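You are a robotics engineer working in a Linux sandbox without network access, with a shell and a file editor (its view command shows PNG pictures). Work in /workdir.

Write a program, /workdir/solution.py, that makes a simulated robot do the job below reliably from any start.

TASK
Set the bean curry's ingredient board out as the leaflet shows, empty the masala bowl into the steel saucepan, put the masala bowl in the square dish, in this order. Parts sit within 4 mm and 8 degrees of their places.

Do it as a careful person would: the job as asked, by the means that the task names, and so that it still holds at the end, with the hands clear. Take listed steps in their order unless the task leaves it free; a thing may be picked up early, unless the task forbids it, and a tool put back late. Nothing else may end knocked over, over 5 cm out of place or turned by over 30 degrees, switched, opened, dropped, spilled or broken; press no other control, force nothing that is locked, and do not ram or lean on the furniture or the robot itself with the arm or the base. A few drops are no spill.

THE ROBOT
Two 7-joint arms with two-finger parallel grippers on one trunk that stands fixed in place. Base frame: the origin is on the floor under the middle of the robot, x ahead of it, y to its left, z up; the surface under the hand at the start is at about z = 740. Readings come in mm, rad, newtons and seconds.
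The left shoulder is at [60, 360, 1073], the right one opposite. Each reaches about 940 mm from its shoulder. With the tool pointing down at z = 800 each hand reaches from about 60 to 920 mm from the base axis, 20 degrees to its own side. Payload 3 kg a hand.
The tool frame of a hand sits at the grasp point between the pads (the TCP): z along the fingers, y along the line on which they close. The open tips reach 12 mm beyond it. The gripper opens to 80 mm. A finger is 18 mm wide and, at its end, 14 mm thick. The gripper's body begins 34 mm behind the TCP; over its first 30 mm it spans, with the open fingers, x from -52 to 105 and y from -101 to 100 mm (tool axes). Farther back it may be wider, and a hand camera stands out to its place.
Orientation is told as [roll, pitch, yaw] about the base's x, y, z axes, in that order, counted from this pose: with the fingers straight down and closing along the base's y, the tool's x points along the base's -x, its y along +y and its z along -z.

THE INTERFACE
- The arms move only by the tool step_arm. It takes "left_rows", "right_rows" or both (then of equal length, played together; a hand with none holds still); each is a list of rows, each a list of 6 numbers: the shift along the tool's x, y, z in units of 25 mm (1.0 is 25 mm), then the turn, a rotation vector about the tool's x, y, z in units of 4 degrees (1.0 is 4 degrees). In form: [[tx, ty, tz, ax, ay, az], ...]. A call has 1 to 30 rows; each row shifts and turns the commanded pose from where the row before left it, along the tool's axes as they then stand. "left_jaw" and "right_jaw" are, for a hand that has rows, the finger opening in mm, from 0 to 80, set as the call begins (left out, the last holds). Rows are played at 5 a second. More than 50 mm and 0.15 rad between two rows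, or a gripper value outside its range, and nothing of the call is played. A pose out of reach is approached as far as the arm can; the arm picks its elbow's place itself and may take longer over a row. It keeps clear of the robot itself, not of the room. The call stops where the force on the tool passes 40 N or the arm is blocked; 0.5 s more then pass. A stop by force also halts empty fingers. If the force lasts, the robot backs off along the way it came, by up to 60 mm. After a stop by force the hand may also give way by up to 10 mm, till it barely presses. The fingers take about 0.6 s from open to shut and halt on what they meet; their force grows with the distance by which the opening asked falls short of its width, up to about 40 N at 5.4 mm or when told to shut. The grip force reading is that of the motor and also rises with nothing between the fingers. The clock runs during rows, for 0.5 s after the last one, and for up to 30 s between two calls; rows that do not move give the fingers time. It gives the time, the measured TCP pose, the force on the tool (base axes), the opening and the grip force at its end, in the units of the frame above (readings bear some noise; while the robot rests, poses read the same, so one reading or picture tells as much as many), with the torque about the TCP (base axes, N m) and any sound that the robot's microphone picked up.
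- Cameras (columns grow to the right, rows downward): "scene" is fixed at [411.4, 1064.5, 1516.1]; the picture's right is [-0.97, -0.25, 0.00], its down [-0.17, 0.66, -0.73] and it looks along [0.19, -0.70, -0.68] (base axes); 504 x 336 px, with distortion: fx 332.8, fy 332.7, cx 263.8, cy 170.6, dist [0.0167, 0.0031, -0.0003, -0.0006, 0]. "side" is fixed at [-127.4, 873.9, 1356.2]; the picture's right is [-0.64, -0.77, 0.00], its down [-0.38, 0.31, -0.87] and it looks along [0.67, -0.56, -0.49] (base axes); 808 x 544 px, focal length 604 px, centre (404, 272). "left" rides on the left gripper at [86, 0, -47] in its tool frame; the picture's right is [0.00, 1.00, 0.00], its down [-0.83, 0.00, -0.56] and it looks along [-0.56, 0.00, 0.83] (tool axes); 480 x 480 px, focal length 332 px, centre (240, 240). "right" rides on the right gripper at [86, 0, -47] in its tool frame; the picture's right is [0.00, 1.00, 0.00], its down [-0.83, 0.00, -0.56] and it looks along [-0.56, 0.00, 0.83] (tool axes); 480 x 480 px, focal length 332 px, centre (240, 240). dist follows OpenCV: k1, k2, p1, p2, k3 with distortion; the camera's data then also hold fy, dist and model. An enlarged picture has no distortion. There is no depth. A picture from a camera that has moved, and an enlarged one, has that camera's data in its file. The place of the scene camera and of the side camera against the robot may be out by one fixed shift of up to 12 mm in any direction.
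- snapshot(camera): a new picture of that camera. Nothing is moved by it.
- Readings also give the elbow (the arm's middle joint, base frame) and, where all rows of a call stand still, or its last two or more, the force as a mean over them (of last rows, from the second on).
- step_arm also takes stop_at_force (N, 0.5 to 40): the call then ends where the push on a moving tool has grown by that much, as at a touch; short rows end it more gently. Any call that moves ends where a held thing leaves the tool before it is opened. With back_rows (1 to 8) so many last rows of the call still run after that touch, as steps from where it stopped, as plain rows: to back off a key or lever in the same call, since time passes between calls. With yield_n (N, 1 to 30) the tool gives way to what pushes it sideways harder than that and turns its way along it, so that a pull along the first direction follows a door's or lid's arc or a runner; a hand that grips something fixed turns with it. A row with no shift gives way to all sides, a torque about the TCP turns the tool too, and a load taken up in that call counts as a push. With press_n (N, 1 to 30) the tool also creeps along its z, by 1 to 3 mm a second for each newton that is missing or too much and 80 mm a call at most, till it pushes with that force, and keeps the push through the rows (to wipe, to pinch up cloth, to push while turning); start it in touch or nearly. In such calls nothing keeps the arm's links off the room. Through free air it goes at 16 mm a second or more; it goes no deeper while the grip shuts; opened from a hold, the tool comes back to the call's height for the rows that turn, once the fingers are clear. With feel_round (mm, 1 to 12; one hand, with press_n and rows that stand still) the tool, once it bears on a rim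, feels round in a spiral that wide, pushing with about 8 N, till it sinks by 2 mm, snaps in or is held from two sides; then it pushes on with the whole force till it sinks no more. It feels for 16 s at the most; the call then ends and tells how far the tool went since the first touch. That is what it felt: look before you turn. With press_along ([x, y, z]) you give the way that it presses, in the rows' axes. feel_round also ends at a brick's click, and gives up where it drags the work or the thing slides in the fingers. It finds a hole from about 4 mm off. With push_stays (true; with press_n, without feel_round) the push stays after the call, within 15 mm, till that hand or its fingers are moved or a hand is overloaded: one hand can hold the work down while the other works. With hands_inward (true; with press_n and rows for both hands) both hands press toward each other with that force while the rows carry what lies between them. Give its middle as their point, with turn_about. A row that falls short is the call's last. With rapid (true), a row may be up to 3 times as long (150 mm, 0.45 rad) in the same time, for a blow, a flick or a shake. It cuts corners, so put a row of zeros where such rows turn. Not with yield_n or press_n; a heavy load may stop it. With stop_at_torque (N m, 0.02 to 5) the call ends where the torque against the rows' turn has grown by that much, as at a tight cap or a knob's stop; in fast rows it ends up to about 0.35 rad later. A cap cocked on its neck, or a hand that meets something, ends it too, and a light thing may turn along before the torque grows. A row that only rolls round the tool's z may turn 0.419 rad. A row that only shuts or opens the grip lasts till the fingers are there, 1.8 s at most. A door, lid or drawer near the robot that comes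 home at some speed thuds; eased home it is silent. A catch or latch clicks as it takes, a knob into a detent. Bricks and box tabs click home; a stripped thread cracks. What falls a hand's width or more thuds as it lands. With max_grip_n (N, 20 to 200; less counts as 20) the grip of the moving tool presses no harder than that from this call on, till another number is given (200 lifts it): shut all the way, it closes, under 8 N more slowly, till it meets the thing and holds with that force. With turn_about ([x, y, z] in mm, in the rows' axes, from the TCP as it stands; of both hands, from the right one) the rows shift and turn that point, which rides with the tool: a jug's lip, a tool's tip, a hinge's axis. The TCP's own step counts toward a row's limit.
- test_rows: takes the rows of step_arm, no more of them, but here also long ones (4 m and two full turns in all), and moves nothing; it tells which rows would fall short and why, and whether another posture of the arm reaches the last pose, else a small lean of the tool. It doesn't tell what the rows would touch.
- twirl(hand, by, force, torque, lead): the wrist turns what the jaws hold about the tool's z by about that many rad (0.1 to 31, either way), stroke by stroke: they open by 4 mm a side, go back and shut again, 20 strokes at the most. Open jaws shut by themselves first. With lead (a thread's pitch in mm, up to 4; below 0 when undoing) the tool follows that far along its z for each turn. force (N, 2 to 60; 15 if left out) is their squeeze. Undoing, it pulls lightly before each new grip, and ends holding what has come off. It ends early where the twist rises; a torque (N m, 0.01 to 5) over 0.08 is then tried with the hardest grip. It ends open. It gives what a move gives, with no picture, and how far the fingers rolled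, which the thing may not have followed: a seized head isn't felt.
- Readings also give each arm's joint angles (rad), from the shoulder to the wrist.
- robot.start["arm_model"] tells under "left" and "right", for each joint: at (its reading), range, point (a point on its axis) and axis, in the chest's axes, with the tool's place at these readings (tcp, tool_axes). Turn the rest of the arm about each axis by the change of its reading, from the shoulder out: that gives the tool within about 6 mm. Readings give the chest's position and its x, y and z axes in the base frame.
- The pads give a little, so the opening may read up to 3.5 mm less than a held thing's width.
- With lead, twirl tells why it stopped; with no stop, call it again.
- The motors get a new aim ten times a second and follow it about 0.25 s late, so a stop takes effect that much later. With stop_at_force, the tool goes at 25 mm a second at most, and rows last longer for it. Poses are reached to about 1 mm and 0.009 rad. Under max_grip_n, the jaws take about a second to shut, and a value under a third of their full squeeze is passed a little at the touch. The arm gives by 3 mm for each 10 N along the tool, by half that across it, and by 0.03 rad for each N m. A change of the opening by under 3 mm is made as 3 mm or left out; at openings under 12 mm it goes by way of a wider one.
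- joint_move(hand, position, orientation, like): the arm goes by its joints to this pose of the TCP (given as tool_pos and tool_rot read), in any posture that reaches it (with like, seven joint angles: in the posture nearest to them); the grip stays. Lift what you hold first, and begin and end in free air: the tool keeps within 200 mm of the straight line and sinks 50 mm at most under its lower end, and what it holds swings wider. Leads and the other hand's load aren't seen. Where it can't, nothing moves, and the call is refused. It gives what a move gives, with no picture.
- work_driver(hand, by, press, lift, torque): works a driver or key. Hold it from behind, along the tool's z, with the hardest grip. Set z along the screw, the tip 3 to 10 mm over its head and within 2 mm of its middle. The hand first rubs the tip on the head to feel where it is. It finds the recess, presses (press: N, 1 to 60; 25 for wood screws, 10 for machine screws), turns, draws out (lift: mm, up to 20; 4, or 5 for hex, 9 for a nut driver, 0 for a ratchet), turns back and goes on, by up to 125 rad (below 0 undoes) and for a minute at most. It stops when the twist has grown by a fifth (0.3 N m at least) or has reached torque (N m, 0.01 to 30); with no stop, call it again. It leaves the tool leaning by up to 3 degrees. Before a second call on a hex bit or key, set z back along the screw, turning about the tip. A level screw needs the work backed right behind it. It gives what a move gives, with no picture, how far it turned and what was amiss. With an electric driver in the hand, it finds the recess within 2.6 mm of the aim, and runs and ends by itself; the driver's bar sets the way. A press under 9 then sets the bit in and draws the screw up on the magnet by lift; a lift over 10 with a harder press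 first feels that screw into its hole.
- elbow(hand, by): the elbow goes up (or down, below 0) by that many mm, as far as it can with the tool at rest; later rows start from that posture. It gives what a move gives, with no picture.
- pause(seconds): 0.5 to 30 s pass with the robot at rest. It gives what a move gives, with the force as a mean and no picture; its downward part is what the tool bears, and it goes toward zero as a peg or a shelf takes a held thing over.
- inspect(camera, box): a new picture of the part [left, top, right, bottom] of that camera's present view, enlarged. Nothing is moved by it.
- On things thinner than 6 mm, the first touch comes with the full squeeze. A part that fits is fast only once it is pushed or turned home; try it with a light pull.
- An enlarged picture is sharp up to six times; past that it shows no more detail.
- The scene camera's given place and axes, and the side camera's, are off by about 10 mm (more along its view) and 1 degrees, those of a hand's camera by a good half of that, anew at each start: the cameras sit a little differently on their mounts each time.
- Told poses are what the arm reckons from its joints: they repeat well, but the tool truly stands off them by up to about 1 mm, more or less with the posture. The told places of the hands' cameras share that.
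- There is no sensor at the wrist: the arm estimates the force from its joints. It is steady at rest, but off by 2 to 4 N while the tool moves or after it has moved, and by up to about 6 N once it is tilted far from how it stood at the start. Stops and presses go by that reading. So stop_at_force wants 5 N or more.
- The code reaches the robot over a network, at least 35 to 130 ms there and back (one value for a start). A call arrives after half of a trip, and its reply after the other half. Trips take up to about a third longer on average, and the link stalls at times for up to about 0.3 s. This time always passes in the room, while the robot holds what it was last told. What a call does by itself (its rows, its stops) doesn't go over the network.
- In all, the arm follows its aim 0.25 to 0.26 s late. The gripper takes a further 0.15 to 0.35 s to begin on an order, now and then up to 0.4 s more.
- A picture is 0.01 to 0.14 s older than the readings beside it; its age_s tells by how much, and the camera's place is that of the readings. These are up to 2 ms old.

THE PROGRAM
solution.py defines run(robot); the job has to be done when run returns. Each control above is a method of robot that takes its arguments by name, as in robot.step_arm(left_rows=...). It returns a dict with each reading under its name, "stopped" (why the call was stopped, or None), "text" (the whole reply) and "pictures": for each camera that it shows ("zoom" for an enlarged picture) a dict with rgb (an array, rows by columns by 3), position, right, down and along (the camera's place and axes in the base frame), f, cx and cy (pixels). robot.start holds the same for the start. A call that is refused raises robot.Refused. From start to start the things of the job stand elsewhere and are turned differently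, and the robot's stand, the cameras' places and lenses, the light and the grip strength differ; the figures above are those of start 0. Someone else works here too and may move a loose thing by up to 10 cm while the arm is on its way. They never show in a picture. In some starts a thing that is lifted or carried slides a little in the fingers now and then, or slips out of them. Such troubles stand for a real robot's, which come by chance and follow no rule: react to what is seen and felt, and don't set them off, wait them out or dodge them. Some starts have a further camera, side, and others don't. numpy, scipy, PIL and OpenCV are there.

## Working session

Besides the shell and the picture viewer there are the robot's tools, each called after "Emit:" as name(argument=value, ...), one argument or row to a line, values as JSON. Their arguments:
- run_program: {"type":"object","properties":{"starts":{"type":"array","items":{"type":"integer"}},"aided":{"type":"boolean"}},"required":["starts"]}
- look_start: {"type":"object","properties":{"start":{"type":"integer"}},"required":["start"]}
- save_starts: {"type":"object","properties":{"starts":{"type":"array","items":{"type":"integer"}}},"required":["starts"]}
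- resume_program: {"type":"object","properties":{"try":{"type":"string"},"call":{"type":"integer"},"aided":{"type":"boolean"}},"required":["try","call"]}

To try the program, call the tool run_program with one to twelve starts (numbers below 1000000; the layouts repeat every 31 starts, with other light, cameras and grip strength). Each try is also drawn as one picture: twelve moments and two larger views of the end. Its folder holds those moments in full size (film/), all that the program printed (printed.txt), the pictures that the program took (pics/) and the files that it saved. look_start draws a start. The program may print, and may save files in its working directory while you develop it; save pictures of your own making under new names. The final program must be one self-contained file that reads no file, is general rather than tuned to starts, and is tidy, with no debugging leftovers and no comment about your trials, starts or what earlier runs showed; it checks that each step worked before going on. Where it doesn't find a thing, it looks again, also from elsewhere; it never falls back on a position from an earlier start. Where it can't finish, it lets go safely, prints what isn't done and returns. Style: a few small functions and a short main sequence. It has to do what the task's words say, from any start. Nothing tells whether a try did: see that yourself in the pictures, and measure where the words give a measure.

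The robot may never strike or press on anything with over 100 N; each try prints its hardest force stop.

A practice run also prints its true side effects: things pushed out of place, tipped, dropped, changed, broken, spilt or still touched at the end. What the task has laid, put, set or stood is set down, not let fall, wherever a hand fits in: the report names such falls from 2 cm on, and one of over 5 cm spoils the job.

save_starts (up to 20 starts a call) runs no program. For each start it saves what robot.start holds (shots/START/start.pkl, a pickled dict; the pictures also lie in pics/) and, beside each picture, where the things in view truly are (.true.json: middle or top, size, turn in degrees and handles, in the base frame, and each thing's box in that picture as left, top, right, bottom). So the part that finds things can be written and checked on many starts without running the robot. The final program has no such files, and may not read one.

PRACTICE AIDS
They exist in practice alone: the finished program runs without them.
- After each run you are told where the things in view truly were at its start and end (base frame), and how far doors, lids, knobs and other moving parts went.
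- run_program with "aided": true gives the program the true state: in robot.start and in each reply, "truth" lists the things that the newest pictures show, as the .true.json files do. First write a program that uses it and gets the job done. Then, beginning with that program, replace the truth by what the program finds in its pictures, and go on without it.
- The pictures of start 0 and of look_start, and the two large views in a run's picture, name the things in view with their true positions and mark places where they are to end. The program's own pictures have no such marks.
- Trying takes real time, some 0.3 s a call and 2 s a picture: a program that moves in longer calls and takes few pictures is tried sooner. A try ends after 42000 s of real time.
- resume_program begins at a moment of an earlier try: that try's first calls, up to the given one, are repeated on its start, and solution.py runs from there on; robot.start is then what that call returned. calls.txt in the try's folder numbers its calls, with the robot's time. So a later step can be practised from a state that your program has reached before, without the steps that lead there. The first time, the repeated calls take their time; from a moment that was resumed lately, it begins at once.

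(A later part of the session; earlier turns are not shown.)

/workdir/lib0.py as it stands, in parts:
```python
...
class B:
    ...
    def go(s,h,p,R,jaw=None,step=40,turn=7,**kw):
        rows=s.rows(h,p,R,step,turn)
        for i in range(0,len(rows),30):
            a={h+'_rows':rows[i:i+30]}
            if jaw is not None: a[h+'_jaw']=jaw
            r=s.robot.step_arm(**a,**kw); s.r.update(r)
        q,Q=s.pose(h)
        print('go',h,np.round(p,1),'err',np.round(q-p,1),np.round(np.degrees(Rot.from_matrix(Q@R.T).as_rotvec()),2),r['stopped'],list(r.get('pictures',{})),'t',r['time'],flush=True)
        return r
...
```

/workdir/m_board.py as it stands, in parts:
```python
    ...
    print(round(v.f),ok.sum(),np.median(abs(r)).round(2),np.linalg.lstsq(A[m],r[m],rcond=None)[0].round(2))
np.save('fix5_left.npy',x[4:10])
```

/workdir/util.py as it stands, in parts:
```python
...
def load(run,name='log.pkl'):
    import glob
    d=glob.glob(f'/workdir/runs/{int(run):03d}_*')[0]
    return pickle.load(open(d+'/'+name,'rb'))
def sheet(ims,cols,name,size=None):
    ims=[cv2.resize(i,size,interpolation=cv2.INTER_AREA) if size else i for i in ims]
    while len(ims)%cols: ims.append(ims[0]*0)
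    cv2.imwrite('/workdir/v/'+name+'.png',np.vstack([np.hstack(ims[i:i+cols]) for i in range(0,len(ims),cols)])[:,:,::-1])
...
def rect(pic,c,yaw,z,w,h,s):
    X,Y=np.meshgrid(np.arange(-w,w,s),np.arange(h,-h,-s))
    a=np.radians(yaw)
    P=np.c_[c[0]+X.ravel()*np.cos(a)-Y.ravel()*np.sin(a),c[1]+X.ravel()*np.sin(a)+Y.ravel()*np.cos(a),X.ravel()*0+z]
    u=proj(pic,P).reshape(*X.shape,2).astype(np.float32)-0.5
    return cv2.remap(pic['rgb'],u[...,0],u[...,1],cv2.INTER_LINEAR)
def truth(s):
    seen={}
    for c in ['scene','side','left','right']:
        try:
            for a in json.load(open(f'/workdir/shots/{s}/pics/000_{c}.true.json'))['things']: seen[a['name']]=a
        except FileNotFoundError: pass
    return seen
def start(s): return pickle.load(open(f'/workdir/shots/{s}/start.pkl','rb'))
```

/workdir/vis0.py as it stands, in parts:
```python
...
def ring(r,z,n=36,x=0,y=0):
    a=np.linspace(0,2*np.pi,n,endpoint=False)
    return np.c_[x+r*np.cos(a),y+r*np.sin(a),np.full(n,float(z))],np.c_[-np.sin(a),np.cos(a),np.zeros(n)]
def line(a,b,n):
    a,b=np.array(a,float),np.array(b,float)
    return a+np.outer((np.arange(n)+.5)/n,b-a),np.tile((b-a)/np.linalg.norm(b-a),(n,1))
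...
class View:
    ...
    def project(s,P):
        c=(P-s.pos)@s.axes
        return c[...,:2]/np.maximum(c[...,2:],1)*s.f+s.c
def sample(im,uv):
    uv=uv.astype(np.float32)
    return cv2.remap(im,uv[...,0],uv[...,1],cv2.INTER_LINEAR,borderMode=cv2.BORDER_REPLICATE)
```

Emit:
run_program(
  starts=[0],
  aided=true,
)

```text
start 0: the program ran to its end; ended at 54 s after 48 calls; force stops 0; side effects: none; picture: runs/006_start0/film.png
truly, at the start (base frame, mm): ingredient board middle [568.0, 249.0, 749.0], turned -94.0 degrees; curry spoon middle [417.0, 578.0, 747.0], turned 94.0 degrees; oil cruet middle [758.0, 377.0, 797.0], turned -7.0 degrees; pepper grinder middle [775.0, 276.0, 795.0], turned -3.0 degrees; salt cellar middle [790.0, 546.0, 776.0], turned -102.0 degrees; tomato jug middle [797.0, 142.0, 778.0], turned -179.0 degrees; chickpea pot middle [508.0, 506.0, 765.0], turned -135.0 degrees; butter bean pot middle [542.0, 609.0, 765.0], turned -118.0 degrees; baked bean pot middle [648.0, 618.0, 765.0], turned -63.0 degrees; chilli dish middle [757.0, 471.0, 755.0], turned 178.0 degrees; masala bowl middle [654.0, -31.0, 757.0], turned 20.0 degrees; steel saucepan middle [733.0, -226.0, 795.0], turned -19.0 degrees; saucer top [477.0, -164.0, 744.0], turned -99.0 degrees
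truly, at the end (base frame, mm): ingredient board middle [568.0, 249.0, 749.0], turned -94.0 degrees; curry spoon middle [417.0, 578.0, 747.0], turned 94.0 degrees; oil cruet middle [758.0, 377.0, 797.0], turned -7.0 degrees; pepper grinder middle [775.0, 276.0, 795.0], turned -3.0 degrees; salt cellar middle [790.0, 546.0, 776.0], turned -102.0 degrees; tomato jug middle [797.0, 142.0, 778.0], turned -179.0 degrees; chickpea pot middle [508.0, 506.0, 765.0], turned -135.0 degrees; butter bean pot middle [542.0, 609.0, 765.0], turned -118.0 degrees; baked bean pot middle [648.0, 618.0, 765.0], turned -63.0 degrees; chilli dish middle [757.0, 471.0, 755.0], turned 178.0 degrees; masala bowl middle [654.0, -31.0, 757.0], turned 20.0 degrees; steel saucepan middle [733.0, -226.0, 795.0], turned -19.0 degrees; saucer top [477.0, -164.0, 744.0], turned -99.0 degrees
0.3, 1.0]
half mm 16.6 [599.6, 299.9, 950.1] [0.0, 0.0, 0.007] [2.6, -0.2, 1.0]
half mm 17.4 [598.8, 299.9, 950.1] [0.0, 0.0, 0.007] [2.9, -0.2, 1.0]
go left [700 100 850] err [ 0.1 -0.8  0.4] [-0.15 -0.17 -0.11] None [] t 19.7
pause 20.8 [700.2, 99.7, 850.3] [0.0, -0.353, -0.698] [0.3, 1.8, -0.5]
pause 21.9 [700.2, 99.7, 850.4] [0.0, -0.353, -0.698] [0.2, 1.6, -0.7]
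pause 22.9 [700.2, 99.7, 850.4] [0.0, -0.353, -0.698] [0.1, 1.9, -0.7]
pause 24.0 [700.2, 99.7, 850.4] [0.0, -0.353, -0.698] [0.2, 1.8, -0.9]
zero 24.8 [700.2, 99.7, 850.4] [0.0, -0.353, -0.698] [0.2, 1.9, -0.5]
zero 25.5 [700.2, 99.7, 850.4] [0.0, -0.353, -0.698] [0.3, 1.9, -0.8]
go left [700 100 850] err [-0.2  0.7 -0.8] [-0.14 -0.17  0.01] None [] t 26.3
corr 27.9 [699.8, 100.7, 849.3] [0.0, -0.353, -0.698] [0.1, 1.6, 0.1]
go left [700 100 850] err [ 0.3 -0.6  0.2] [ 0.25  0.47 -0.03] None [] t 28.7
corr 30.3 [700.2, 99.4, 850.2] [-0.002, -0.34, -0.698] [0.2, 1.6, -0.1]
go left [700 100 850] err [-0.3  0.5  0.1] [-0.14 -0.17  0.01] None [] t 31.0
corr 32.6 [699.8, 100.4, 850.3] [0.0, -0.353, -0.698] [0.5, 0.8, 0.3]
half mm 33.4 [699.8, 100.4, 850.3] [0.0, -0.353, -0.698] [0.3, 0.7, 0.0]
half mm 34.1 [699.2, 100.9, 849.8] [0.0, -0.353, -0.698] [0.9, 1.2, 0.0]
half mm 34.9 [698.9, 100.5, 849.7] [0.0, -0.353, -0.698] [0.6, 1.1, -0.3]
go left [500 400 900] err [-0.2  0.6  0.2] [-0.1  -0.16 -0.26] None [] t 38.9
pause 40.0 [500.2, 400.1, 900.4] [0.002, 0.174, -2.62] [1.8, -1.3, 0.1]
pause 41.0 [500.2, 400.1, 900.4] [0.002, 0.174, -2.62] [1.7, -1.4, -0.1]
pause 42.1 [500.2, 400.1, 900.4] [0.002, 0.174, -2.62] [1.7, -1.3, 0.1]
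pause 43.2 [500.2, 400.1, 900.4] [0.002, 0.174, -2.62] [1.7, -1.1, 0.0]
zero 44.0 [500.2, 400.1, 900.4] [0.002, 0.174, -2.62] [1.6, -1.4, 0.0]
zero 44.8 [500.2, 400.1, 900.4] [0.002, 0.174, -2.62] [1.7, -1.2, 0.0]
go left [500 400 900] err [0.1 0.1 0.5] [ 0.44  0.02 -0.16] None [] t 45.5
corr 47.1 [500.1, 400.2, 900.4] [-0.007, 0.178, -2.62] [1.6, -1.2, -0.1]
go left [500 400 900] err [ 0.1  0.4 -0.4] [-0.11 -0.03 -0.02] None [] t 47.9
corr 49.5 [500.2, 400.4, 899.7] [0.002, 0.174, -2.62] [1.0, -1.0, 0.0]
go left [500 400 900] err [ 0.1  0.4 -0.4] [-0.11 -0.03 -0.13] None [] t 50.2
corr 51.8 [500.2, 400.4, 899.7] [0.002, 0.174, -2.62] [1.0, -0.9, -0.1]
half mm 52.6 [500.0, 400.3, 900.7] [0.002, 0.174, -2.618] [1.3, -1.1, -0.6]
half mm 53.4 [500.0, 400.3, 900.7] [0.002, 0.174, -2.62] [1.4, -1.0, -0.8]
half mm 54.1 [501.0, 400.4, 900.6] [0.002, 0.174, -2.62] [0.8, -1.1, -0.2]
```

```bash
cd /workdir; cat $(ls -d runs/*|tail -1)/printed.txt | head -32
```

```text
go left [600 300 950] err [ 0.  -0.2  0.9] [0.   0.11 0.  ] None [] t 2.2
pause 3.3 [599.8, 300.0, 950.0] [0.0, 0.0, -0.002] [1.3, -0.3, 0.8]
pause 4.3 [599.8, 300.0, 950.0] [0.0, 0.0, -0.002] [1.4, -0.3, 0.8]
pause 5.4 [599.8, 300.0, 950.0] [0.0, 0.0, -0.002] [1.4, -0.3, 0.8]
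pause 6.5 [599.8, 300.0, 950.0] [0.0, 0.0, -0.002] [1.2, -0.4, 0.8]
zero 7.2 [599.8, 300.0, 950.0] [0.0, 0.0, -0.002] [1.3, -0.4, 0.8]
zero 8.0 [599.8, 300.0, 950.0] [0.0, 0.0, -0.002] [1.3, -0.1, 0.8]
go left [600 300 950] err [-0.2  0.   0. ] [ 0.    0.   -0.11] None [] t 8.8
corr 10.4 [599.8, 300.0, 950.0] [0.0, 0.0, -0.002] [1.3, -0.3, 0.6]
go left [600 300 950] err [-0.2  0.   0. ] [ 0.    0.   -0.11] None [] t 11.1
corr 12.7 [599.8, 300.0, 950.0] [0.0, 0.0, -0.002] [1.2, -0.3, 0.9]
go left [600 300 950] err [0.9 0.2 0.2] [0.   0.   0.52] None [] t 13.5
corr 15.1 [600.8, 300.2, 950.2] [0.0, 0.0, 0.007] [2.2, -0.3, 1.3]
half mm 15.8 [599.6, 299.8, 950.1] [0.0, 0.0, 0.007] [2.6, -0.3, 1.0]
half mm 16.6 [599.6, 299.9, 950.1] [0.0, 0.0, 0.007] [2.6, -0.2, 1.0]
half mm 17.4 [598.8, 299.9, 950.1] [0.0, 0.0, 0.007] [2.9, -0.2, 1.0]
go left [700 100 850] err [ 0.1 -0.8  0.4] [-0.15 -0.17 -0.11] None [] t 19.7
pause 20.8 [700.2, 99.7, 850.3] [0.0, -0.353, -0.698] [0.3, 1.8, -0.5]
pause 21.9 [700.2, 99.7, 850.4] [0.0, -0.353, -0.698] [0.2, 1.6, -0.7]
pause 22.9 [700.2, 99.7, 850.4] [0.0, -0.353, -0.698] [0.1, 1.9, -0.7]
pause 24.0 [700.2, 99.7, 850.4] [0.0, -0.353, -0.698] [0.2, 1.8, -0.9]
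zero 24.8 [700.2, 99.7, 850.4] [0.0, -0.353, -0.698] [0.2, 1.9, -0.5]
zero 25.5 [700.2, 99.7, 850.4] [0.0, -0.353, -0.698] [0.3, 1.9, -0.8]
go left [700 100 850] err [-0.2  0.7 -0.8] [-0.14 -0.17  0.01] None [] t 26.3
corr 27.9 [699.8, 100.7, 849.3] [0.0, -0.353, -0.698] [0.1, 1.6, 0.1]
go left [700 100 850] err [ 0.3 -0.6  0.2] [ 0.25  0.47 -0.03] None [] t 28.7
corr 30.3 [700.2, 99.4, 850.2] [-0.002, -0.34, -0.698] [0.2, 1.6, -0.1]
go left [700 100 850] err [-0.3  0.5  0.1] [-0.14 -0.17  0.01] None [] t 31.0
corr 32.6 [699.8, 100.4, 850.3] [0.0, -0.353, -0.698] [0.5, 0.8, 0.3]
half mm 33.4 [699.8, 100.4, 850.3] [0.0, -0.353, -0.698] [0.3, 0.7, 0.0]
half mm 34.1 [699.2, 100.9, 849.8] [0.0, -0.353, -0.698] [0.9, 1.2, 0.0]
half mm 34.9 [698.9, 100.5, 849.7] [0.0, -0.353, -0.698] [0.6, 1.1, -0.3]
```

```bash
cd /workdir
python3 - <<'E'
from util import *; from vis0 import *
L=load(5); fix=np.load('fix5_left.npy'); T=truth(0)
ims=[]
for n in ['oil cruet','pepper grinder','salt cellar','tomato jug','chickpea pot','chilli dish']:
    l=[l for l in L if l['tag']=='zoom '+n][0]; v=View(l['pic'],fix)
    c=np.array(T[n]['centre']); c[2]=740
    if n=='tomato jug': c[0]+=9
    d=c-v.pos; d[2]=0; d/=np.linalg.norm(d); s=np.array([d[1],-d[0],0])
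    X,Z=np.meshgrid(np.arange(-33,33,.2),np.arange(125,-20,-.2))
    im=sample(v.rgb,v.project(c+X[...,None]*s+Z[...,None]*[0,0,1]))
    im=np.clip(im*1.5,0,255).astype(np.uint8)
    for z in range(0,125,10):
        cv2.line(im,(0,(125-z)*5),(330,(125-z)*5),(255,255,255),1) if z%50==0 else cv2.line(im,(0,(125-z)*5),(25,(125-z)*5),(255,255,255),1)
        cv2.putText(im,str(z),(0,(125-z)*5-2),0,.4,(255,255,0))
    for x in range(-30,31,10): cv2.line(im,((x+33)*5,700),((x+33)*5,725),(255,255,255))
    ims.append(im); print(n,np.degrees(np.arctan2(v.pos[2]-790,np.linalg.norm((v.pos-c)[:2]))))
sheet(ims,6,'prof')
E
```

```text
oil cruet 36.080853544657145
pepper grinder 35.653763356561605
salt cellar 32.35718231019863
tomato jug 32.44248407841227
chickpea pot 31.491040140989227
chilli dish 29.649608751012078
```

View /workdir/v/prof.png

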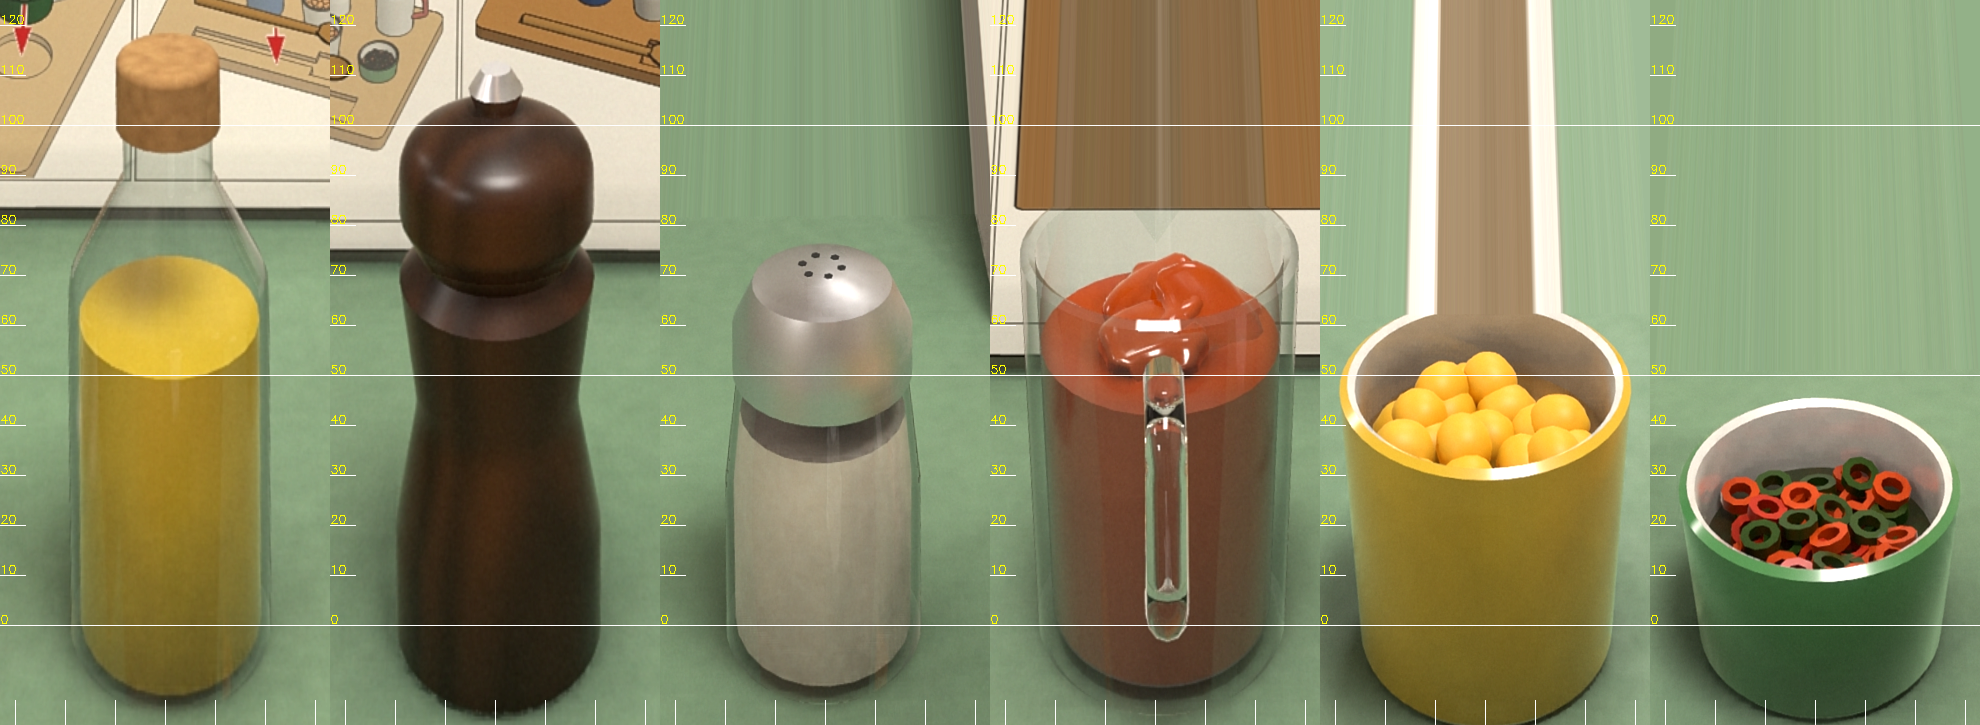

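```bash
cd /workdir; cat > plan0.py <<'E'
import numpy as np
from scipy.spatial.transform import Rotation as Rot
TABLE=740.
SHOULDER={'left':np.array([60.,360,1073]),'right':np.array([60.,-360,1073])}
WRIST_MID={'left':-45,'right':45}
SOLID={'oil':[(0,20,90),(0,11,114)],'pepper':[(0,20.5,103),(0,6,111)],'salt':[(0,19.5,72)],
 'jug':[(0,28,75),(34,6,66),(43,6,66),(-26,6,75)],'chickpeas':[(0,29,50)],'butter':[(0,29,50)],'baked':[(0,29,50)],
 'chilli':[(0,28,30)],'bowl':[(0,29,35)],'spoon':[(x,7,14) for x in range(-113,70,14)]+[(85,21,14),(99,21,14)],
 'pan':[(0,84,112)]+[(x,15,125) for x in range(90,215,20)],'dish':[(0,60,12)]}
# height, width
GRIP={'oil':(107,21),'pepper':(89,39),'salt':(57,36),'jug':(62,55),'chickpeas':(40,57),'butter':(40,57),'baked':(40,57),'chilli':(24,56),'bowl':(25,56),'spoon':(14.5,13)}
POCKET={'pepper':(-47,84),'oil':(-129,84),'jug':(119,84),'salt':(31,84),'butter':(-43,-4),'chickpeas':(-129,-4),'chilli':(129,-4),'baked':(43,-4),'spoon':(0,-86)}
def turn_z(deg):
    c,s=np.cos(np.radians(deg)),np.sin(np.radians(deg))
    return np.array([[c,-s,0],[s,c,0],[0,0,1.]])
def tool_axes(poses):
    poses=np.asarray(poses,float)
    return Rot.from_euler('ZY',poses[...,3:5],degrees=True).as_matrix()*[-1,1,-1]
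def hand_points(opening):
    fingers=[(x,s*(opening/2+t),z) for s in(-1,1) for x in(-9,0,9) for t,z in((0,12),(14,12),(0,-6),(14,-6),(20,-15),(26,-24))]
    body=[(x,y,z) for y in np.linspace(-102,102,17) for x,z in((0,-34),(-19,-34),(19,-34),(-25,-62),(25,-62),(-30,-100),(30,-100))]
    mounts=[(x,y,z) for y in(-14,0,14) for x,z in((-52,-45),(-35,-45),(-52,-83),(94,-50),(108,-72),(72,-62),(50,-80))]
    wrist=[(r*np.cos(a),r*np.sin(a),z) for a in np.arange(0,6.2,.52) for r,z in((48,-110),(55,-160),(70,-210))]
    return np.array(fingers+body+mounts+wrist,float)
def gap(points,world):
    """Distance of points (..., 3) from everything in world."""
    x,y,z=np.moveaxis(points,-1,0)
    out=np.full(x.shape,1e3)
    for name,p in world.items():
        c,s=np.cos(np.radians(p[3])),np.sin(np.radians(p[3]))
        u,v,w=(x-p[0])*c+(y-p[1])*s,(y-p[1])*c-(x-p[0])*s,z-p[2]
        if name=='board': parts=[np.maximum(np.maximum(abs(u)-180,abs(v)-122),(w-18)*3)]
        elif name=='leaflet': parts=[np.maximum(np.maximum(abs(u)-215,w-268),w*0.57-v*0.82-4)]
        else: parts=[np.maximum(np.hypot(u-dx,v)-r,w-top) for dx,r,top in SOLID[name]]
        for d in parts: out=np.minimum(out,d)
    return out
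def clearance(poses,pts,world,floor=True):
    P=poses[:,None,:3]+pts@tool_axes(poses).transpose(0,2,1)
    g=gap(P,world)
    return g.min(1),(P[...,2]-TABLE)
def unwind(hand,poses):
    poses=np.array(poses,float); d=poses[...,:2]-SHOULDER[hand][:2]
    mid=np.degrees(np.arctan2(d[...,1],d[...,0]))+WRIST_MID[hand]
    poses[...,3]=mid+(poses[...,3]-mid+180)%360-180
    return poses
def strain(hand,poses):
    R=tool_axes(poses); z=R[:,:,2]
    d=poses[:,:3]-207*z-SHOULDER[hand]
    u=d-z*(d*z).sum(1)[:,None]; u/=np.linalg.norm(u,axis=1)[:,None]
    span=np.linalg.norm(d-88*u,axis=1)
    roll=np.degrees(np.arctan2(-(u*R[:,:,1]).sum(1),-(u*R[:,:,0]).sum(1)))
    roll=abs((roll-WRIST_MID[hand]+180)%360-180)
    cost=np.maximum(span-640,0)/8+np.maximum(320-span,0)/10+np.maximum(roll-110,0)/8
    return np.where((span>705)|(span<250)|(roll>152),np.inf,cost),span,roll
LEANS=np.array([0,-10,10,-20,20,-30,30,-40,40])
def options(name,at,world,jawgap):
    rel=np.array([0,180]) if name=='spoon' else np.arange(0,360,10)
    h,w=GRIP[name]
    spot=at[:3]+turn_z(at[3])@[10 if name=='spoon' else 0,0,h]
    poses=np.array([[*spot,at[3]+r,l] for l in LEANS for r in rel],float)
    poses[:,2]+=(12*np.cos(np.radians(poses[:,4]))+9*abs(np.sin(np.radians(poses[:,4])))-12)*(name in('spoon','chilli'))
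    others={k:v for k,v in world.items() if k!=name}
    if name=='spoon' and at[2]>TABLE+5: poses[:,2]+=7
    pts=hand_points(w+2*jawgap)
    c,fl=clearance(poses,pts,others)
    c=np.minimum(c,fl[:,36:].min(1)-3)
    own,_=clearance(poses,hand_points(w+16),{name:at})
    cost=np.where((c<4)|(own<4),np.inf,np.maximum(16-c,0)**2/8)+abs(poses[:,4])/8
    out={}
    for hand in SHOULDER:
        P=unwind(hand,poses); s=np.maximum(strain(hand,P)[0],strain(hand,P+[0,0,130,0,0])[0])
        out[hand]=((cost+s).reshape(len(LEANS),-1),P.reshape(len(LEANS),-1,5),c.reshape(len(LEANS),-1))
    return out
def best(name,A,B):
    res=[]
    for hand in A:
        ca,pa,ga=A[hand]; cb,pb,gb=B[hand]
        for l in range(len(LEANS)):
            if name in('jug','spoon'): i=j=np.argmin(ca[l]+cb[l])
            else: i,j=np.argmin(ca[l]),np.argmin(cb[l])
            res.append((ca[l,i]+cb[l,j],hand,pa[l,i],pb[l,j],ga[l,i],gb[l,j]))
    return min(res,key=lambda r:r[0])
NAMES={'oil cruet':'oil','pepper grinder':'pepper','salt cellar':'salt','tomato jug':'jug','chickpea pot':'chickpeas','butter bean pot':'butter','baked bean pot':'baked','chilli dish':'chilli','masala bowl':'bowl','curry spoon':'spoon','steel saucepan':'pan','saucer':'dish','ingredient board':'board'}
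def world_from_truth(T):
    W={}
    for a in T:
        if a['name'] not in NAMES: continue
        n=NAMES[a['name']]; c=np.array(a.get('centre',a.get('top')),float)
        c[2]=a['foot_top_z'][0] if n not in('pan','dish') else TABLE
        c-=turn_z(a['yaw'])@[{'jug':9,'pan':65}.get(n,0),0,0]
        W[n]=np.r_[c,a['yaw']]
    return W
def place_of(name,board):
    return np.r_[board[:3]+turn_z(board[3])@[*POCKET[name],10],board[3]]
E
cat > m_leaf.py <<'E'
from util import *
ims=[]
for s in range(31):
    T=truth(s); P=start(s)['pictures']; b=T['ingredient board']['centre']
    a=None
    for c in('right','left'):
        z=rect(P[c],(b[0]+150,b[1],0),-90,740,800,450,4)
        if a is None: a=z
        else: m=cv2.erode((z.sum(2)>0).astype(np.uint8),np.ones((3,3)))>0; m[:,200:]&=(a[:,200:].sum(2)==0); a[m]=z[m]
    cv2.line(a,(0,int((450-170)/4)),(20,int((450-170)/4)),(255,255,0))
    cv2.putText(a,str(s),(3,15),0,0.6,(255,255,0),2); ims.append(a)
sheet(ims,5,'tables')
E
python3 m_leaf.py
```

```text
(no output)
```

View /workdir/v/tables.png

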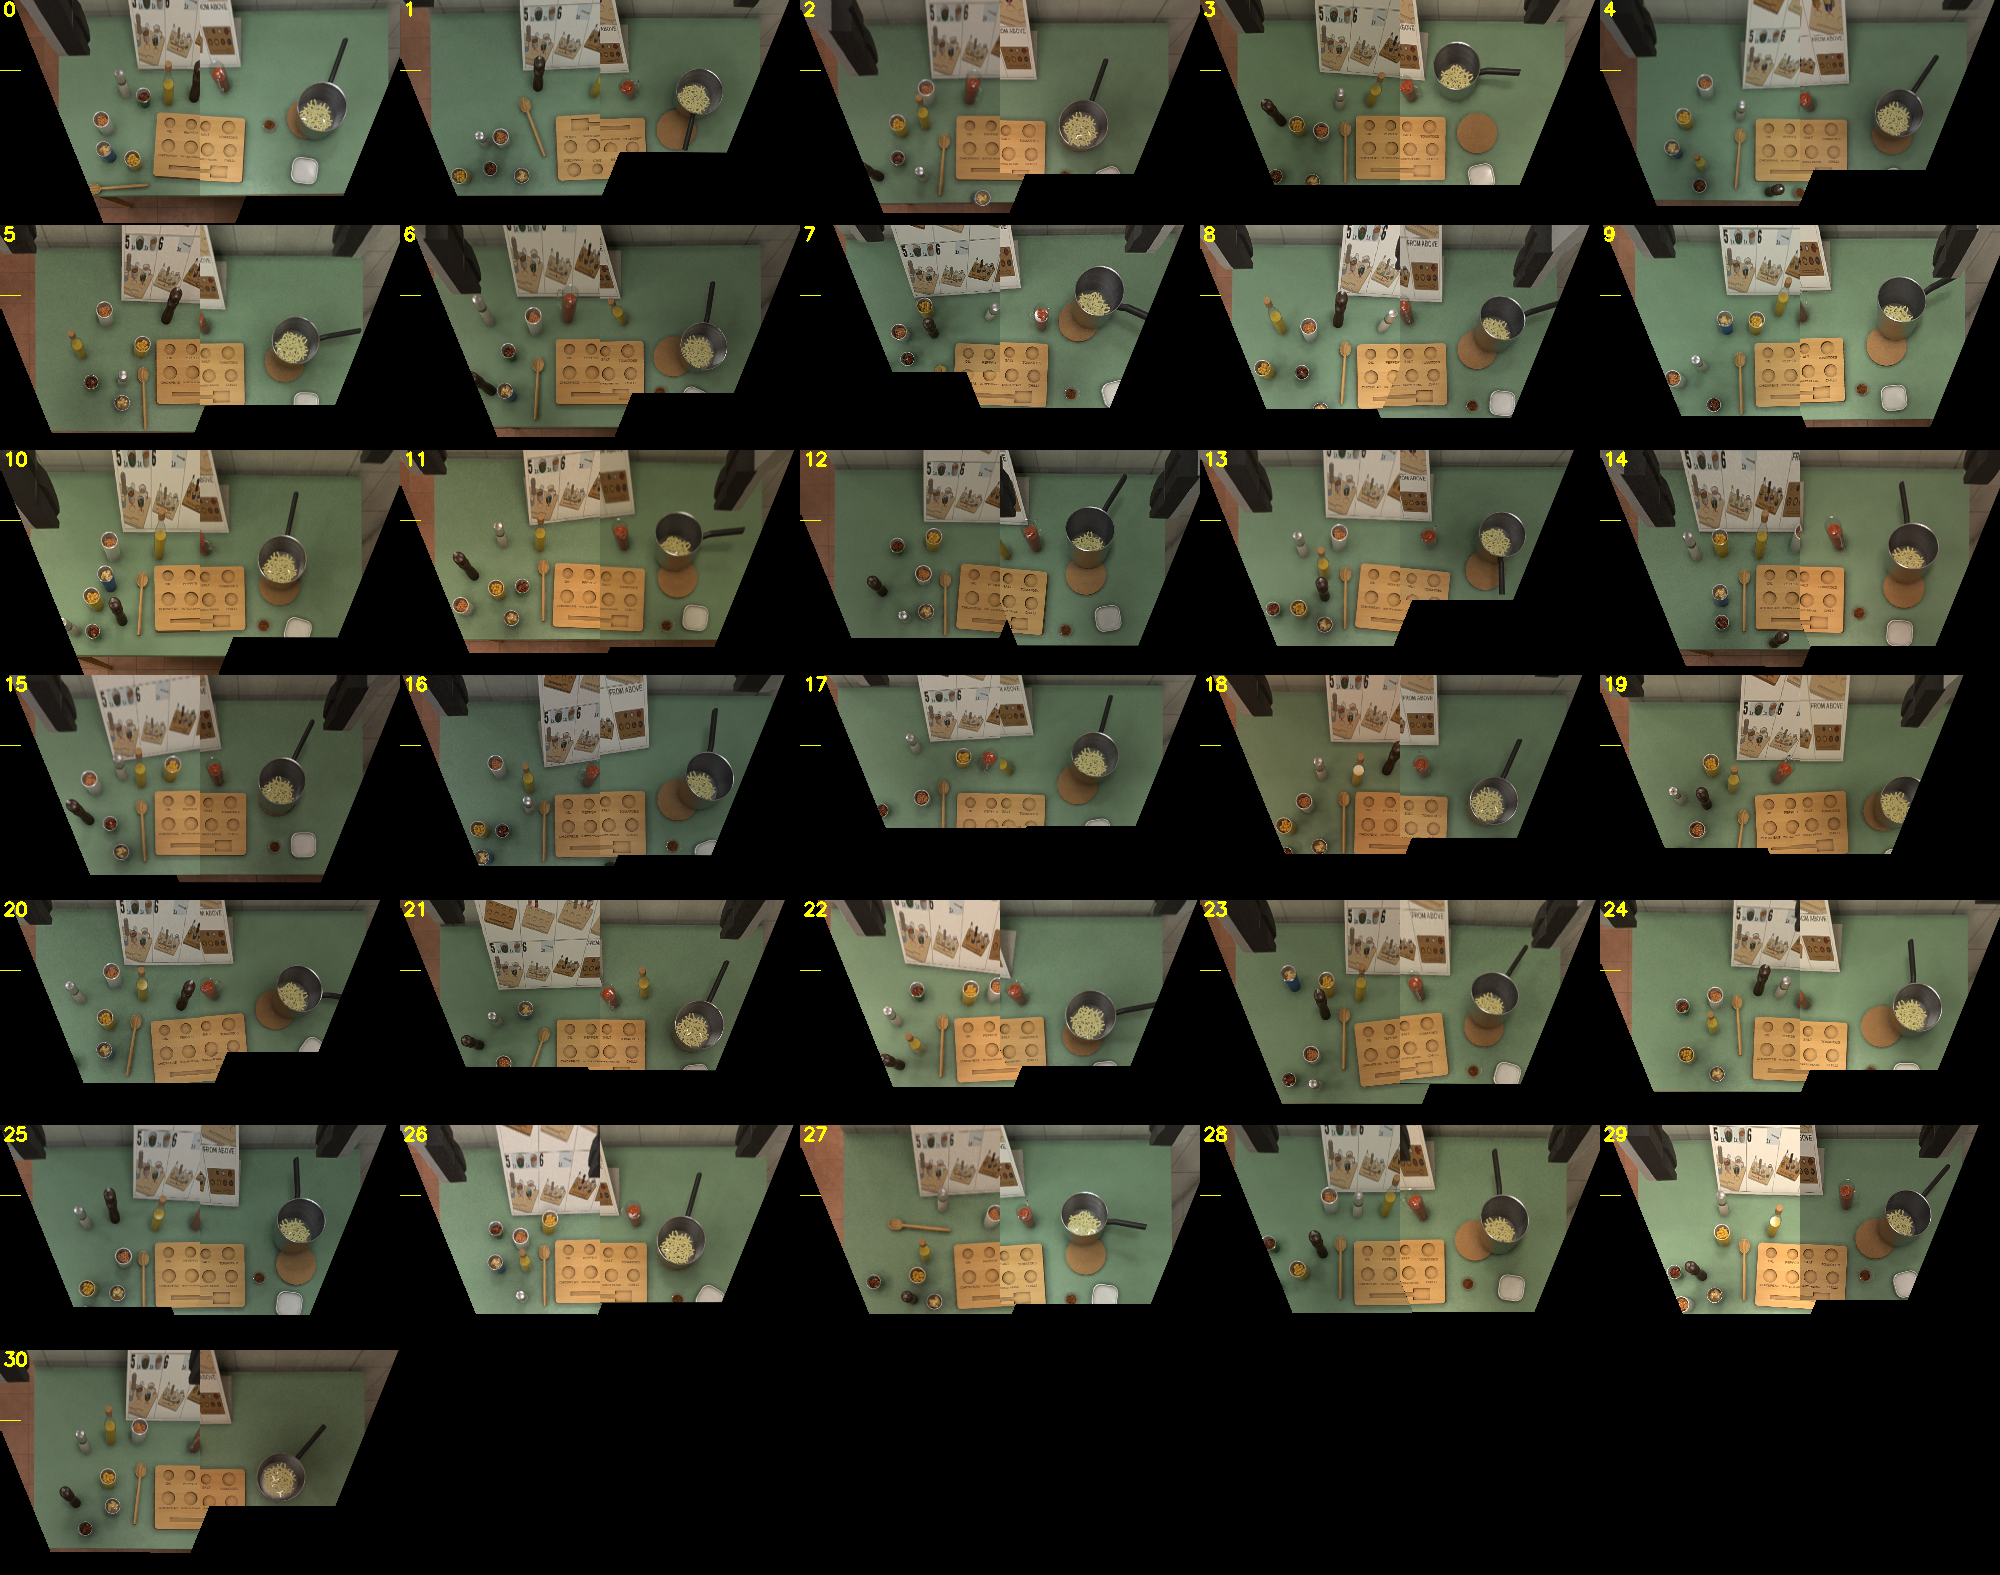

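```bash
cd /workdir; cat > lib1.py <<'E'
import time, pickle
CAM=np.array([86.,0,-47]); ALONG=np.array([-0.5627,0,0.8267])
PARK={'left':[400,500,1150,0,0],'right':[400,-480,1150,0,0]}
class Rig:
    def __init__(s,robot):
        s.robot=robot; s.r=dict(robot.start); s.log=[]; s.aim={h:s.measured(h) for h in SHOULDER}
    def axes(s,h): return Rot.from_euler('xyz',s.r[h+'_tool_rot']).as_matrix()*[-1,1,-1]
    def measured(s,h):
        R=s.axes(h); yaw=np.degrees(np.arctan2(-R[0,1],R[1,1])); z=turn_z(yaw).T@R[:,2]
        return unwind(h,[*s.r[h+'_tool_pos'],yaw,np.degrees(np.arctan2(-z[0],-z[2]))])
    def rows(s,h,way,step=40,turn=7):
        p,R=np.array(s.r[h+'_tool_pos']),s.axes(h); a=s.measured(h); a[3]+=360*round((s.aim[h][3]-a[3])/360); rows=[]
        for b in np.array(way,float):
            n=int(np.ceil(max(1,np.linalg.norm(b[:3]-a[:3])/step,np.linalg.norm(b[3:]-a[3:])/turn)))
            for q in np.linspace(a,b,n+1)[1:]:
                Q=tool_axes(q); rows.append([*(R.T@(q[:3]-p)/25).tolist(),*(Rot.from_matrix(R.T@Q).as_rotvec(degrees=True)/4).tolist()]); p,R=q[:3],Q
            a=b
        return rows
    def go(s,h,*way,jaw=None,step=40,turn=7,quiet=True,**kw):
        rows=s.rows(h,way,step,turn)
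        for i in range(0,len(rows),30):
            a={h+'_rows':rows[i:i+30]}
            if jaw is not None: a[h+'_jaw']=jaw
            r=s.robot.step_arm(**a,**kw); s.r.update(r)
            if r['stopped']: break
        s.aim[h]=np.array(way[-1],float); e=s.measured(h)-s.aim[h]; e[3]=(e[3]+180)%360-180
        if not quiet or r['stopped'] or abs(e).max()>3: print('go',h,np.round(way[-1],1),'err',np.round(e,1),r['stopped'],'F',r[h+'_force'],'open',r[h+'_opening'],'t',r['time'],[l for l in r['text'].split('\n') if 'sound' in l or 'short' in l],flush=True)
        return r
    def rest(s,t=0.5): s.r.update(s.robot.pause(seconds=t))
    def snap(s,cam,tag='',box=None):
        r=s.robot.snapshot(camera=cam) if box is None else s.robot.inspect(camera=cam,box=box)
        pic=r['pictures'][cam if box is None else 'zoom']
        s.log.append(dict(tag=tag,cam=cam,pic=pic,r={k:v for k,v in s.r.items() if k not in('pictures','truth')},truth=r.get('truth')))
        s.truth=r.get('truth')
        return pic
    def save(s,name='log.pkl'): pickle.dump(s.log,open(name,'wb'))
def view_pose(h,target,dist,yaw,lean):
    R=tool_axes([0,0,0,yaw,lean])
    return unwind(h,np.r_[np.array(target)-dist*(R@ALONG)-R@CAM,yaw,lean])
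def proj(pic,P):
    d=np.atleast_2d(P)-pic['position']; z=d@pic['along']
    return np.c_[pic['cx']+pic['f']*(d@pic['right'])/z,pic['cy']+pic['f']*(d@pic['down'])/z]
def zoom_box(pic,c,r):
    u=proj(pic,c)[0]; h=pic['f']*r/np.linalg.norm(np.array(c)-pic['position'])
    H,W=pic['rgb'].shape[:2]
    return [float(max(0,u[0]-h*W/H)),float(max(0,u[1]-h)),float(min(W,u[0]+h*W/H)),float(min(H,u[1]+h))]
E
cat plan0.py lib1.py > solution.py; cat >> solution.py <<'E'
SURVEY={'left':[[420,170,1150,0,0],[680,200,1130,0,12],[680,520,1130,0,12],[420,560,1150,0,0]],
        'right':[[420,-80,1150,0,0],[680,-110,1130,0,12],[680,-400,1130,0,12],[420,-400,1150,0,0]]}
def run(robot):
    b=Rig(robot); T={a['name']:a for a in robot.start['truth']}; W=world_from_truth(robot.start['truth'])
    b.go('right',PARK['right'])
    for h in SURVEY:
        for p in SURVEY[h]:
            b.go(h,p); b.rest(); b.snap(h,'survey')
        d=SHOULDER[h][:2]-W['board'][:2]; c=np.r_[W['board'][:2]+d/np.linalg.norm(d)*max(0,np.linalg.norm(d)-620),758]
        head=np.degrees(np.arctan2(-d[1],-d[0]))
        for turn,dist,lean in[(-125,340,15),(-45,300,0),(35,340,25),(120,320,10)]:
            b.go(h,view_pose(h,c,dist,head+WRIST_MID[h]+turn*np.sign(WRIST_MID[h]),lean)); b.rest(); b.snap(h,'calib')
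        if (h=='left')==(W['jug'][1]>20):
            c=W['jug'][:3]+[0,0,45]; d=c-SHOULDER[h]; head=np.degrees(np.arctan2(d[1],d[0]))
            for turn,dist,lean in[(0,300,0),(-30,300,-5),(30,300,-5)]:
                b.go(h,view_pose(h,c,dist,head+turn,lean)); b.rest(); pic=b.snap(h,'jugfull'); b.snap(h,'jug',zoom_box(pic,c,70))
        b.go(h,PARK[h])
    b.save()
E
```

```text
(no output)
```

Emit:
run_program(
  starts=[1,8],
  aided=true,
)

```text
start 1: the program ran to its end; ended at 85 s after 63 calls; force stops 0; side effects: none; picture: runs/007_start1/film.png
truly, at the start (base frame, mm): ingredient board middle [570.0, -6.0, 749.0], turned 92.0 degrees; curry spoon middle [648.0, 262.0, 747.0], turned 21.0 degrees; oil cruet middle [781.0, 25.0, 797.0], turned 99.0 degrees; pepper grinder middle [812.0, 245.0, 795.0], turned -72.0 degrees; salt cellar middle [592.0, 449.0, 776.0], turned 98.0 degrees; tomato jug middle [800.0, -134.0, 778.0], turned -63.0 degrees; chickpea pot middle [458.0, 531.0, 765.0], turned -177.0 degrees; butter bean pot middle [457.0, 307.0, 765.0], turned 180.0 degrees; baked bean pot middle [597.0, 381.0, 765.0], turned 179.0 degrees; chilli dish middle [487.0, 426.0, 755.0], turned -104.0 degrees; masala bowl middle [472.0, -249.0, 757.0], turned -80.0 degrees; steel saucepan middle [709.0, -357.0, 796.0], turned 164.0 degrees; saucer top [471.0, -376.0, 744.0], turned -96.0 degrees; cork mat middle [652.0, -308.0, 744.0], turned -91.0 degrees
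truly, at the end (base frame, mm): ingredient board middle [570.0, -6.0, 749.0], turned 92.0 degrees; curry spoon middle [648.0, 262.0, 747.0], turned 21.0 degrees; oil cruet middle [781.0, 25.0, 797.0], turned 99.0 degrees; pepper grinder middle [812.0, 245.0, 795.0], turned -72.0 degrees; salt cellar middle [592.0, 449.0, 776.0], turned 98.0 degrees; tomato jug middle [800.0, -134.0, 778.0], turned -63.0 degrees; chickpea pot middle [458.0, 531.0, 765.0], turned -177.0 degrees; butter bean pot middle [457.0, 307.0, 765.0], turned 180.0 degrees; baked bean pot middle [597.0, 381.0, 765.0], turned 179.0 degrees; chilli dish middle [487.0, 426.0, 755.0], turned -104.0 degrees; masala bowl middle [472.0, -249.0, 757.0], turned -80.0 degrees; steel saucepan middle [709.0, -357.0, 796.0], turned 164.0 degrees; saucer top [471.0, -376.0, 744.0], turned -96.0 degrees; square dish middle [471.0, -376.0, 746.0], turned -96.0 degrees

start 8: the program ran to its end; ended at 90 s after 63 calls; force stops 0; side effects: none; picture: runs/007_start8/film.png
truly, at the start (base frame, mm): ingredient board middle [676.0, -61.0, 749.0], turned -89.0 degrees; curry spoon middle [688.0, 170.0, 747.0], turned -3.0 degrees; oil cruet middle [857.0, 412.0, 797.0], turned -77.0 degrees; pepper grinder middle [888.0, 194.0, 795.0], turned -134.0 degrees; salt cellar middle [866.0, 19.0, 776.0], turned -168.0 degrees; tomato jug middle [898.0, -89.0, 778.0], turned -160.0 degrees; chickpea pot middle [688.0, 462.0, 765.0], turned -36.0 degrees; butter bean pot middle [542.0, 257.0, 765.0], turned -9.0 degrees; baked bean pot middle [836.0, 302.0, 765.0], turned -4.0 degrees; chilli dish middle [681.0, 328.0, 755.0], turned -15.0 degrees; masala bowl middle [553.0, -346.0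, 757.0], turned -113.0 degrees; steel saucepan middle [864.0, -492.0, 788.0], turned -74.0 degrees; saucer top [565.0, -466.0, 744.0], turned -96.0 degrees
truly, at the end (base frame, mm): ingredient board middle [676.0, -61.0, 749.0], turned -89.0 degrees; curry spoon middle [688.0, 170.0, 747.0], turned -3.0 degrees; oil cruet middle [857.0, 412.0, 797.0], turned -77.0 degrees; pepper grinder middle [888.0, 194.0, 795.0], turned -134.0 degrees; salt cellar middle [866.0, 19.0, 776.0], turned -168.0 degrees; tomato jug middle [898.0, -89.0, 778.0], turned -160.0 degrees; chickpea pot middle [688.0, 462.0, 765.0], turned -36.0 degrees; butter bean pot middle [542.0, 257.0, 765.0], turned -9.0 degrees; baked bean pot middle [836.0, 302.0, 765.0], turned -4.0 degrees; chilli dish middle [681.0, 328.0, 755.0], turned -15.0 degrees; masala bowl middle [553.0, -346.0, 757.0], turned -113.0 degrees; steel saucepan middle [864.0, -492.0, 788.0], turned -74.0 degrees; saucer top [565.0, -466.0, 744.0], turned -96.0 degrees; square dish middle [565.0, -466.0, 746.0], turned -96.0 degrees
go right [ 827.7 -111.4  986.    17.9    0. ] err [-14.    2.1  -0.3  14.    0.8] None F [1.7, -1.0, 1.5] open 80.0 t 78.5 ['right hand out of reach, approached as far as the arm can: row 24 (row 24: the arm is stretched; short by 8.0 mm and 0.122 rad)']
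```

```bash
cd /workdir; ls runs; df -h . | tail -1; du -sh runs
```

```text
003_start0
004_start0
005_start0
006_start0
007_start1
007_start8
/dev/vda        252G  1.8G   80G   3% /
153M	runs
```

```bash
cd /workdir
python3 - <<'E'
from util import *
import glob
ims=[]
for d in sorted(glob.glob('runs/007*')):
    L=pickle.load(open(d+'/log.pkl','rb'))
    if d.endswith('8'): ims+=[l['pic']['rgb'][::-1,::-1] for l in L if l['tag'] in('survey','calib')]
    ims+=[l['pic']['rgb'][::-1,::-1] for l in L if l['tag']=='jug']
sheet(ims,8,'sv',(250,250))
E
cat > m_col.py <<'E'
from util import *; from vis0 import *; from plan0 import *
np.set_printoptions(suppress=True,precision=2,linewidth=170)
PARTS={'oil':[('top',0,14,62),('side',18,10,50),('top',0,7,114)],'pepper':[('side',19,5,70),('top',8,16,100)],'salt':[('side',18,8,42),('top',0,11,70)],
'jug':[('side',22,10,50),('top',0,20,58)],'chickpeas':[('side',27,8,42),('top',0,16,40)],'butter':[('side',27,8,42),('top',0,16,40)],'baked':[('side',27,8,42),('top',0,16,40)],
'chilli':[('side',26,5,25),('top',0,16,22)],'bowl':[('top',0,15,10)],'pan':[('top',0,40,14),('side',78,20,80)],'dish':[('top',0,40,4)],'board':[('top',0,100,18)]}
from collections import defaultdict
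D=defaultdict(list)
for s in range(31):
    W=world_from_truth(truth(s).values()); P=start(s)['pictures']
    for c in('left','right'):
        v=View(P[c]); lg=np.log(cv2.GaussianBlur(v.rgb.astype(np.float32),(0,0),1.2)+12)
        g=lg[:370].reshape(-1,3); m=(g[:,1]>g[:,0]+.08)&(g[:,1]>g[:,2]+.05); tab=np.median(g[m],0)
        D['table'].append(np.r_[tab[0]-tab[1],tab[2]-tab[1],tab[1]])
        f=lambda q: np.c_[q[:,0]-q[:,1],q[:,2]-q[:,1],q.mean(1)]
        D['table spread'].append(f(g[m]-tab).std(0))
        for n,parts in PARTS.items():
            p=W[n][:3]
            for i,(k,a,b,z) in enumerate(parts):
                if k=='top': Q=np.vstack([ring(r,z,12)[0] for r in np.linspace(a,b,4)])
                else:
                    Q=np.vstack([ring(a,zz,24)[0] for zz in np.linspace(b,z,4)]); d=v.pos-p-Q; d/=np.linalg.norm(d,axis=1)[:,None]
                    Q=Q[(Q[:,:2]*d[:,:2]).sum(1)/a>.35]
                    if len(Q)<4: continue
                u=v.project(Q+p)
                if (u<0).any() or (u[:,0]>479).any() or (u[:,1]>370).any(): continue
                D[n,i,k].append(np.median(f(sample(lg,u[None])[0]-tab),0))
for k,l in sorted(D.items(),key=str): l=np.array(l); print(str(k).ljust(28),len(l),np.median(l,0),np.percentile(l,5,0),np.percentile(l,95,0))
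E
python3 m_col.py
```

```text
table spread                 62 [0.01 0.01 0.11] [0.01 0.01 0.09] [0.02 0.02 0.13]
table                        62 [-0.14 -0.25  4.78] [-0.18 -0.31  4.57] [-0.1  -0.19  4.98]
('baked', 0, 'side')         31 [ 0.12  0.07 -0.09] [ 0.07  0.04 -0.26] [0.15 0.09 0.08]
('baked', 1, 'top')          33 [ 0.57 -0.23 -0.09] [ 0.53 -0.28 -0.22] [ 0.59 -0.16  0.04]
('board', 0, 'top')          18 [ 0.41 -0.24  0.23] [ 0.4  -0.26  0.16] [ 0.42 -0.23  0.33]
('bowl', 0, 'top')           15 [ 0.63 -0.32 -0.73] [ 0.58 -0.39 -0.89] [ 0.65 -0.22 -0.54]
('butter', 0, 'side')        10 [-0.08  0.27 -0.58] [-0.12  0.24 -0.66] [ 0.02  0.36 -0.36]
('butter', 1, 'top')         24 [ 0.34 -0.19  0.14] [ 0.33 -0.22 -0.05] [ 0.36 -0.15  0.31]
('chickpeas', 0, 'side')     27 [ 0.27 -0.39 -0.37] [ 0.1  -0.52 -0.49] [ 0.3  -0.1  -0.18]
('chickpeas', 1, 'top')      30 [ 0.46 -0.69 -0.09] [ 0.44 -0.74 -0.29] [ 0.48 -0.6  -0.02]
('chilli', 0, 'side')        21 [-0.02 -0.03 -0.43] [-0.06 -0.07 -0.52] [ 0.09  0.01 -0.23]
('chilli', 1, 'top')         25 [ 0.68 -0.14 -0.71] [ 0.48 -0.19 -0.92] [ 0.78 -0.04 -0.53]
('dish', 0, 'top')           9 [0.19 0.16 0.43] [0.18 0.15 0.34] [0.2  0.16 0.57]
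('jug', 0, 'side')           56 [ 0.39 -0.02 -0.46] [ 0.24 -0.05 -0.56] [ 0.5   0.   -0.27]
('jug', 1, 'top')            51 [ 0.75 -0.1  -0.21] [ 0.58 -0.2  -0.38] [ 0.86 -0.   -0.05]
('oil', 0, 'top')            38 [ 0.32 -0.65 -0.05] [ 0.28 -0.72 -0.16] [ 0.33 -0.1   0.31]
('oil', 1, 'side')           39 [ 0.25 -0.45 -0.34] [ 0.17 -0.54 -0.4 ] [ 0.29 -0.24 -0.27]
('oil', 2, 'top')            33 [ 0.41 -0.16  0.06] [ 0.2  -0.2  -0.24] [ 0.44 -0.05  0.16]
('pan', 0, 'top')            31 [ 0.22 -0.14  0.3 ] [ 0.21 -0.15  0.21] [ 0.22 -0.11  0.42]
('pan', 1, 'side')           22 [ 0.33 -0.11 -0.42] [ 0.03 -0.17 -0.53] [ 0.42 -0.01 -0.28]
('pepper', 0, 'side')        26 [ 0.25 -0.06 -1.06] [ 0.18 -0.07 -1.14] [ 0.3  -0.03 -0.91]
('pepper', 1, 'top')         26 [ 0.28  0.06 -0.42] [ 0.08  0.02 -0.7 ] [0.37 0.12 0.06]
('salt', 0, 'side')          29 [ 0.18  0.06 -0.09] [ 0.13  0.03 -0.24] [0.21 0.08 0.08]
('salt', 1, 'top')           33 [0.19 0.17 0.27] [0.15 0.09 0.05] [0.21 0.21 0.55]
```

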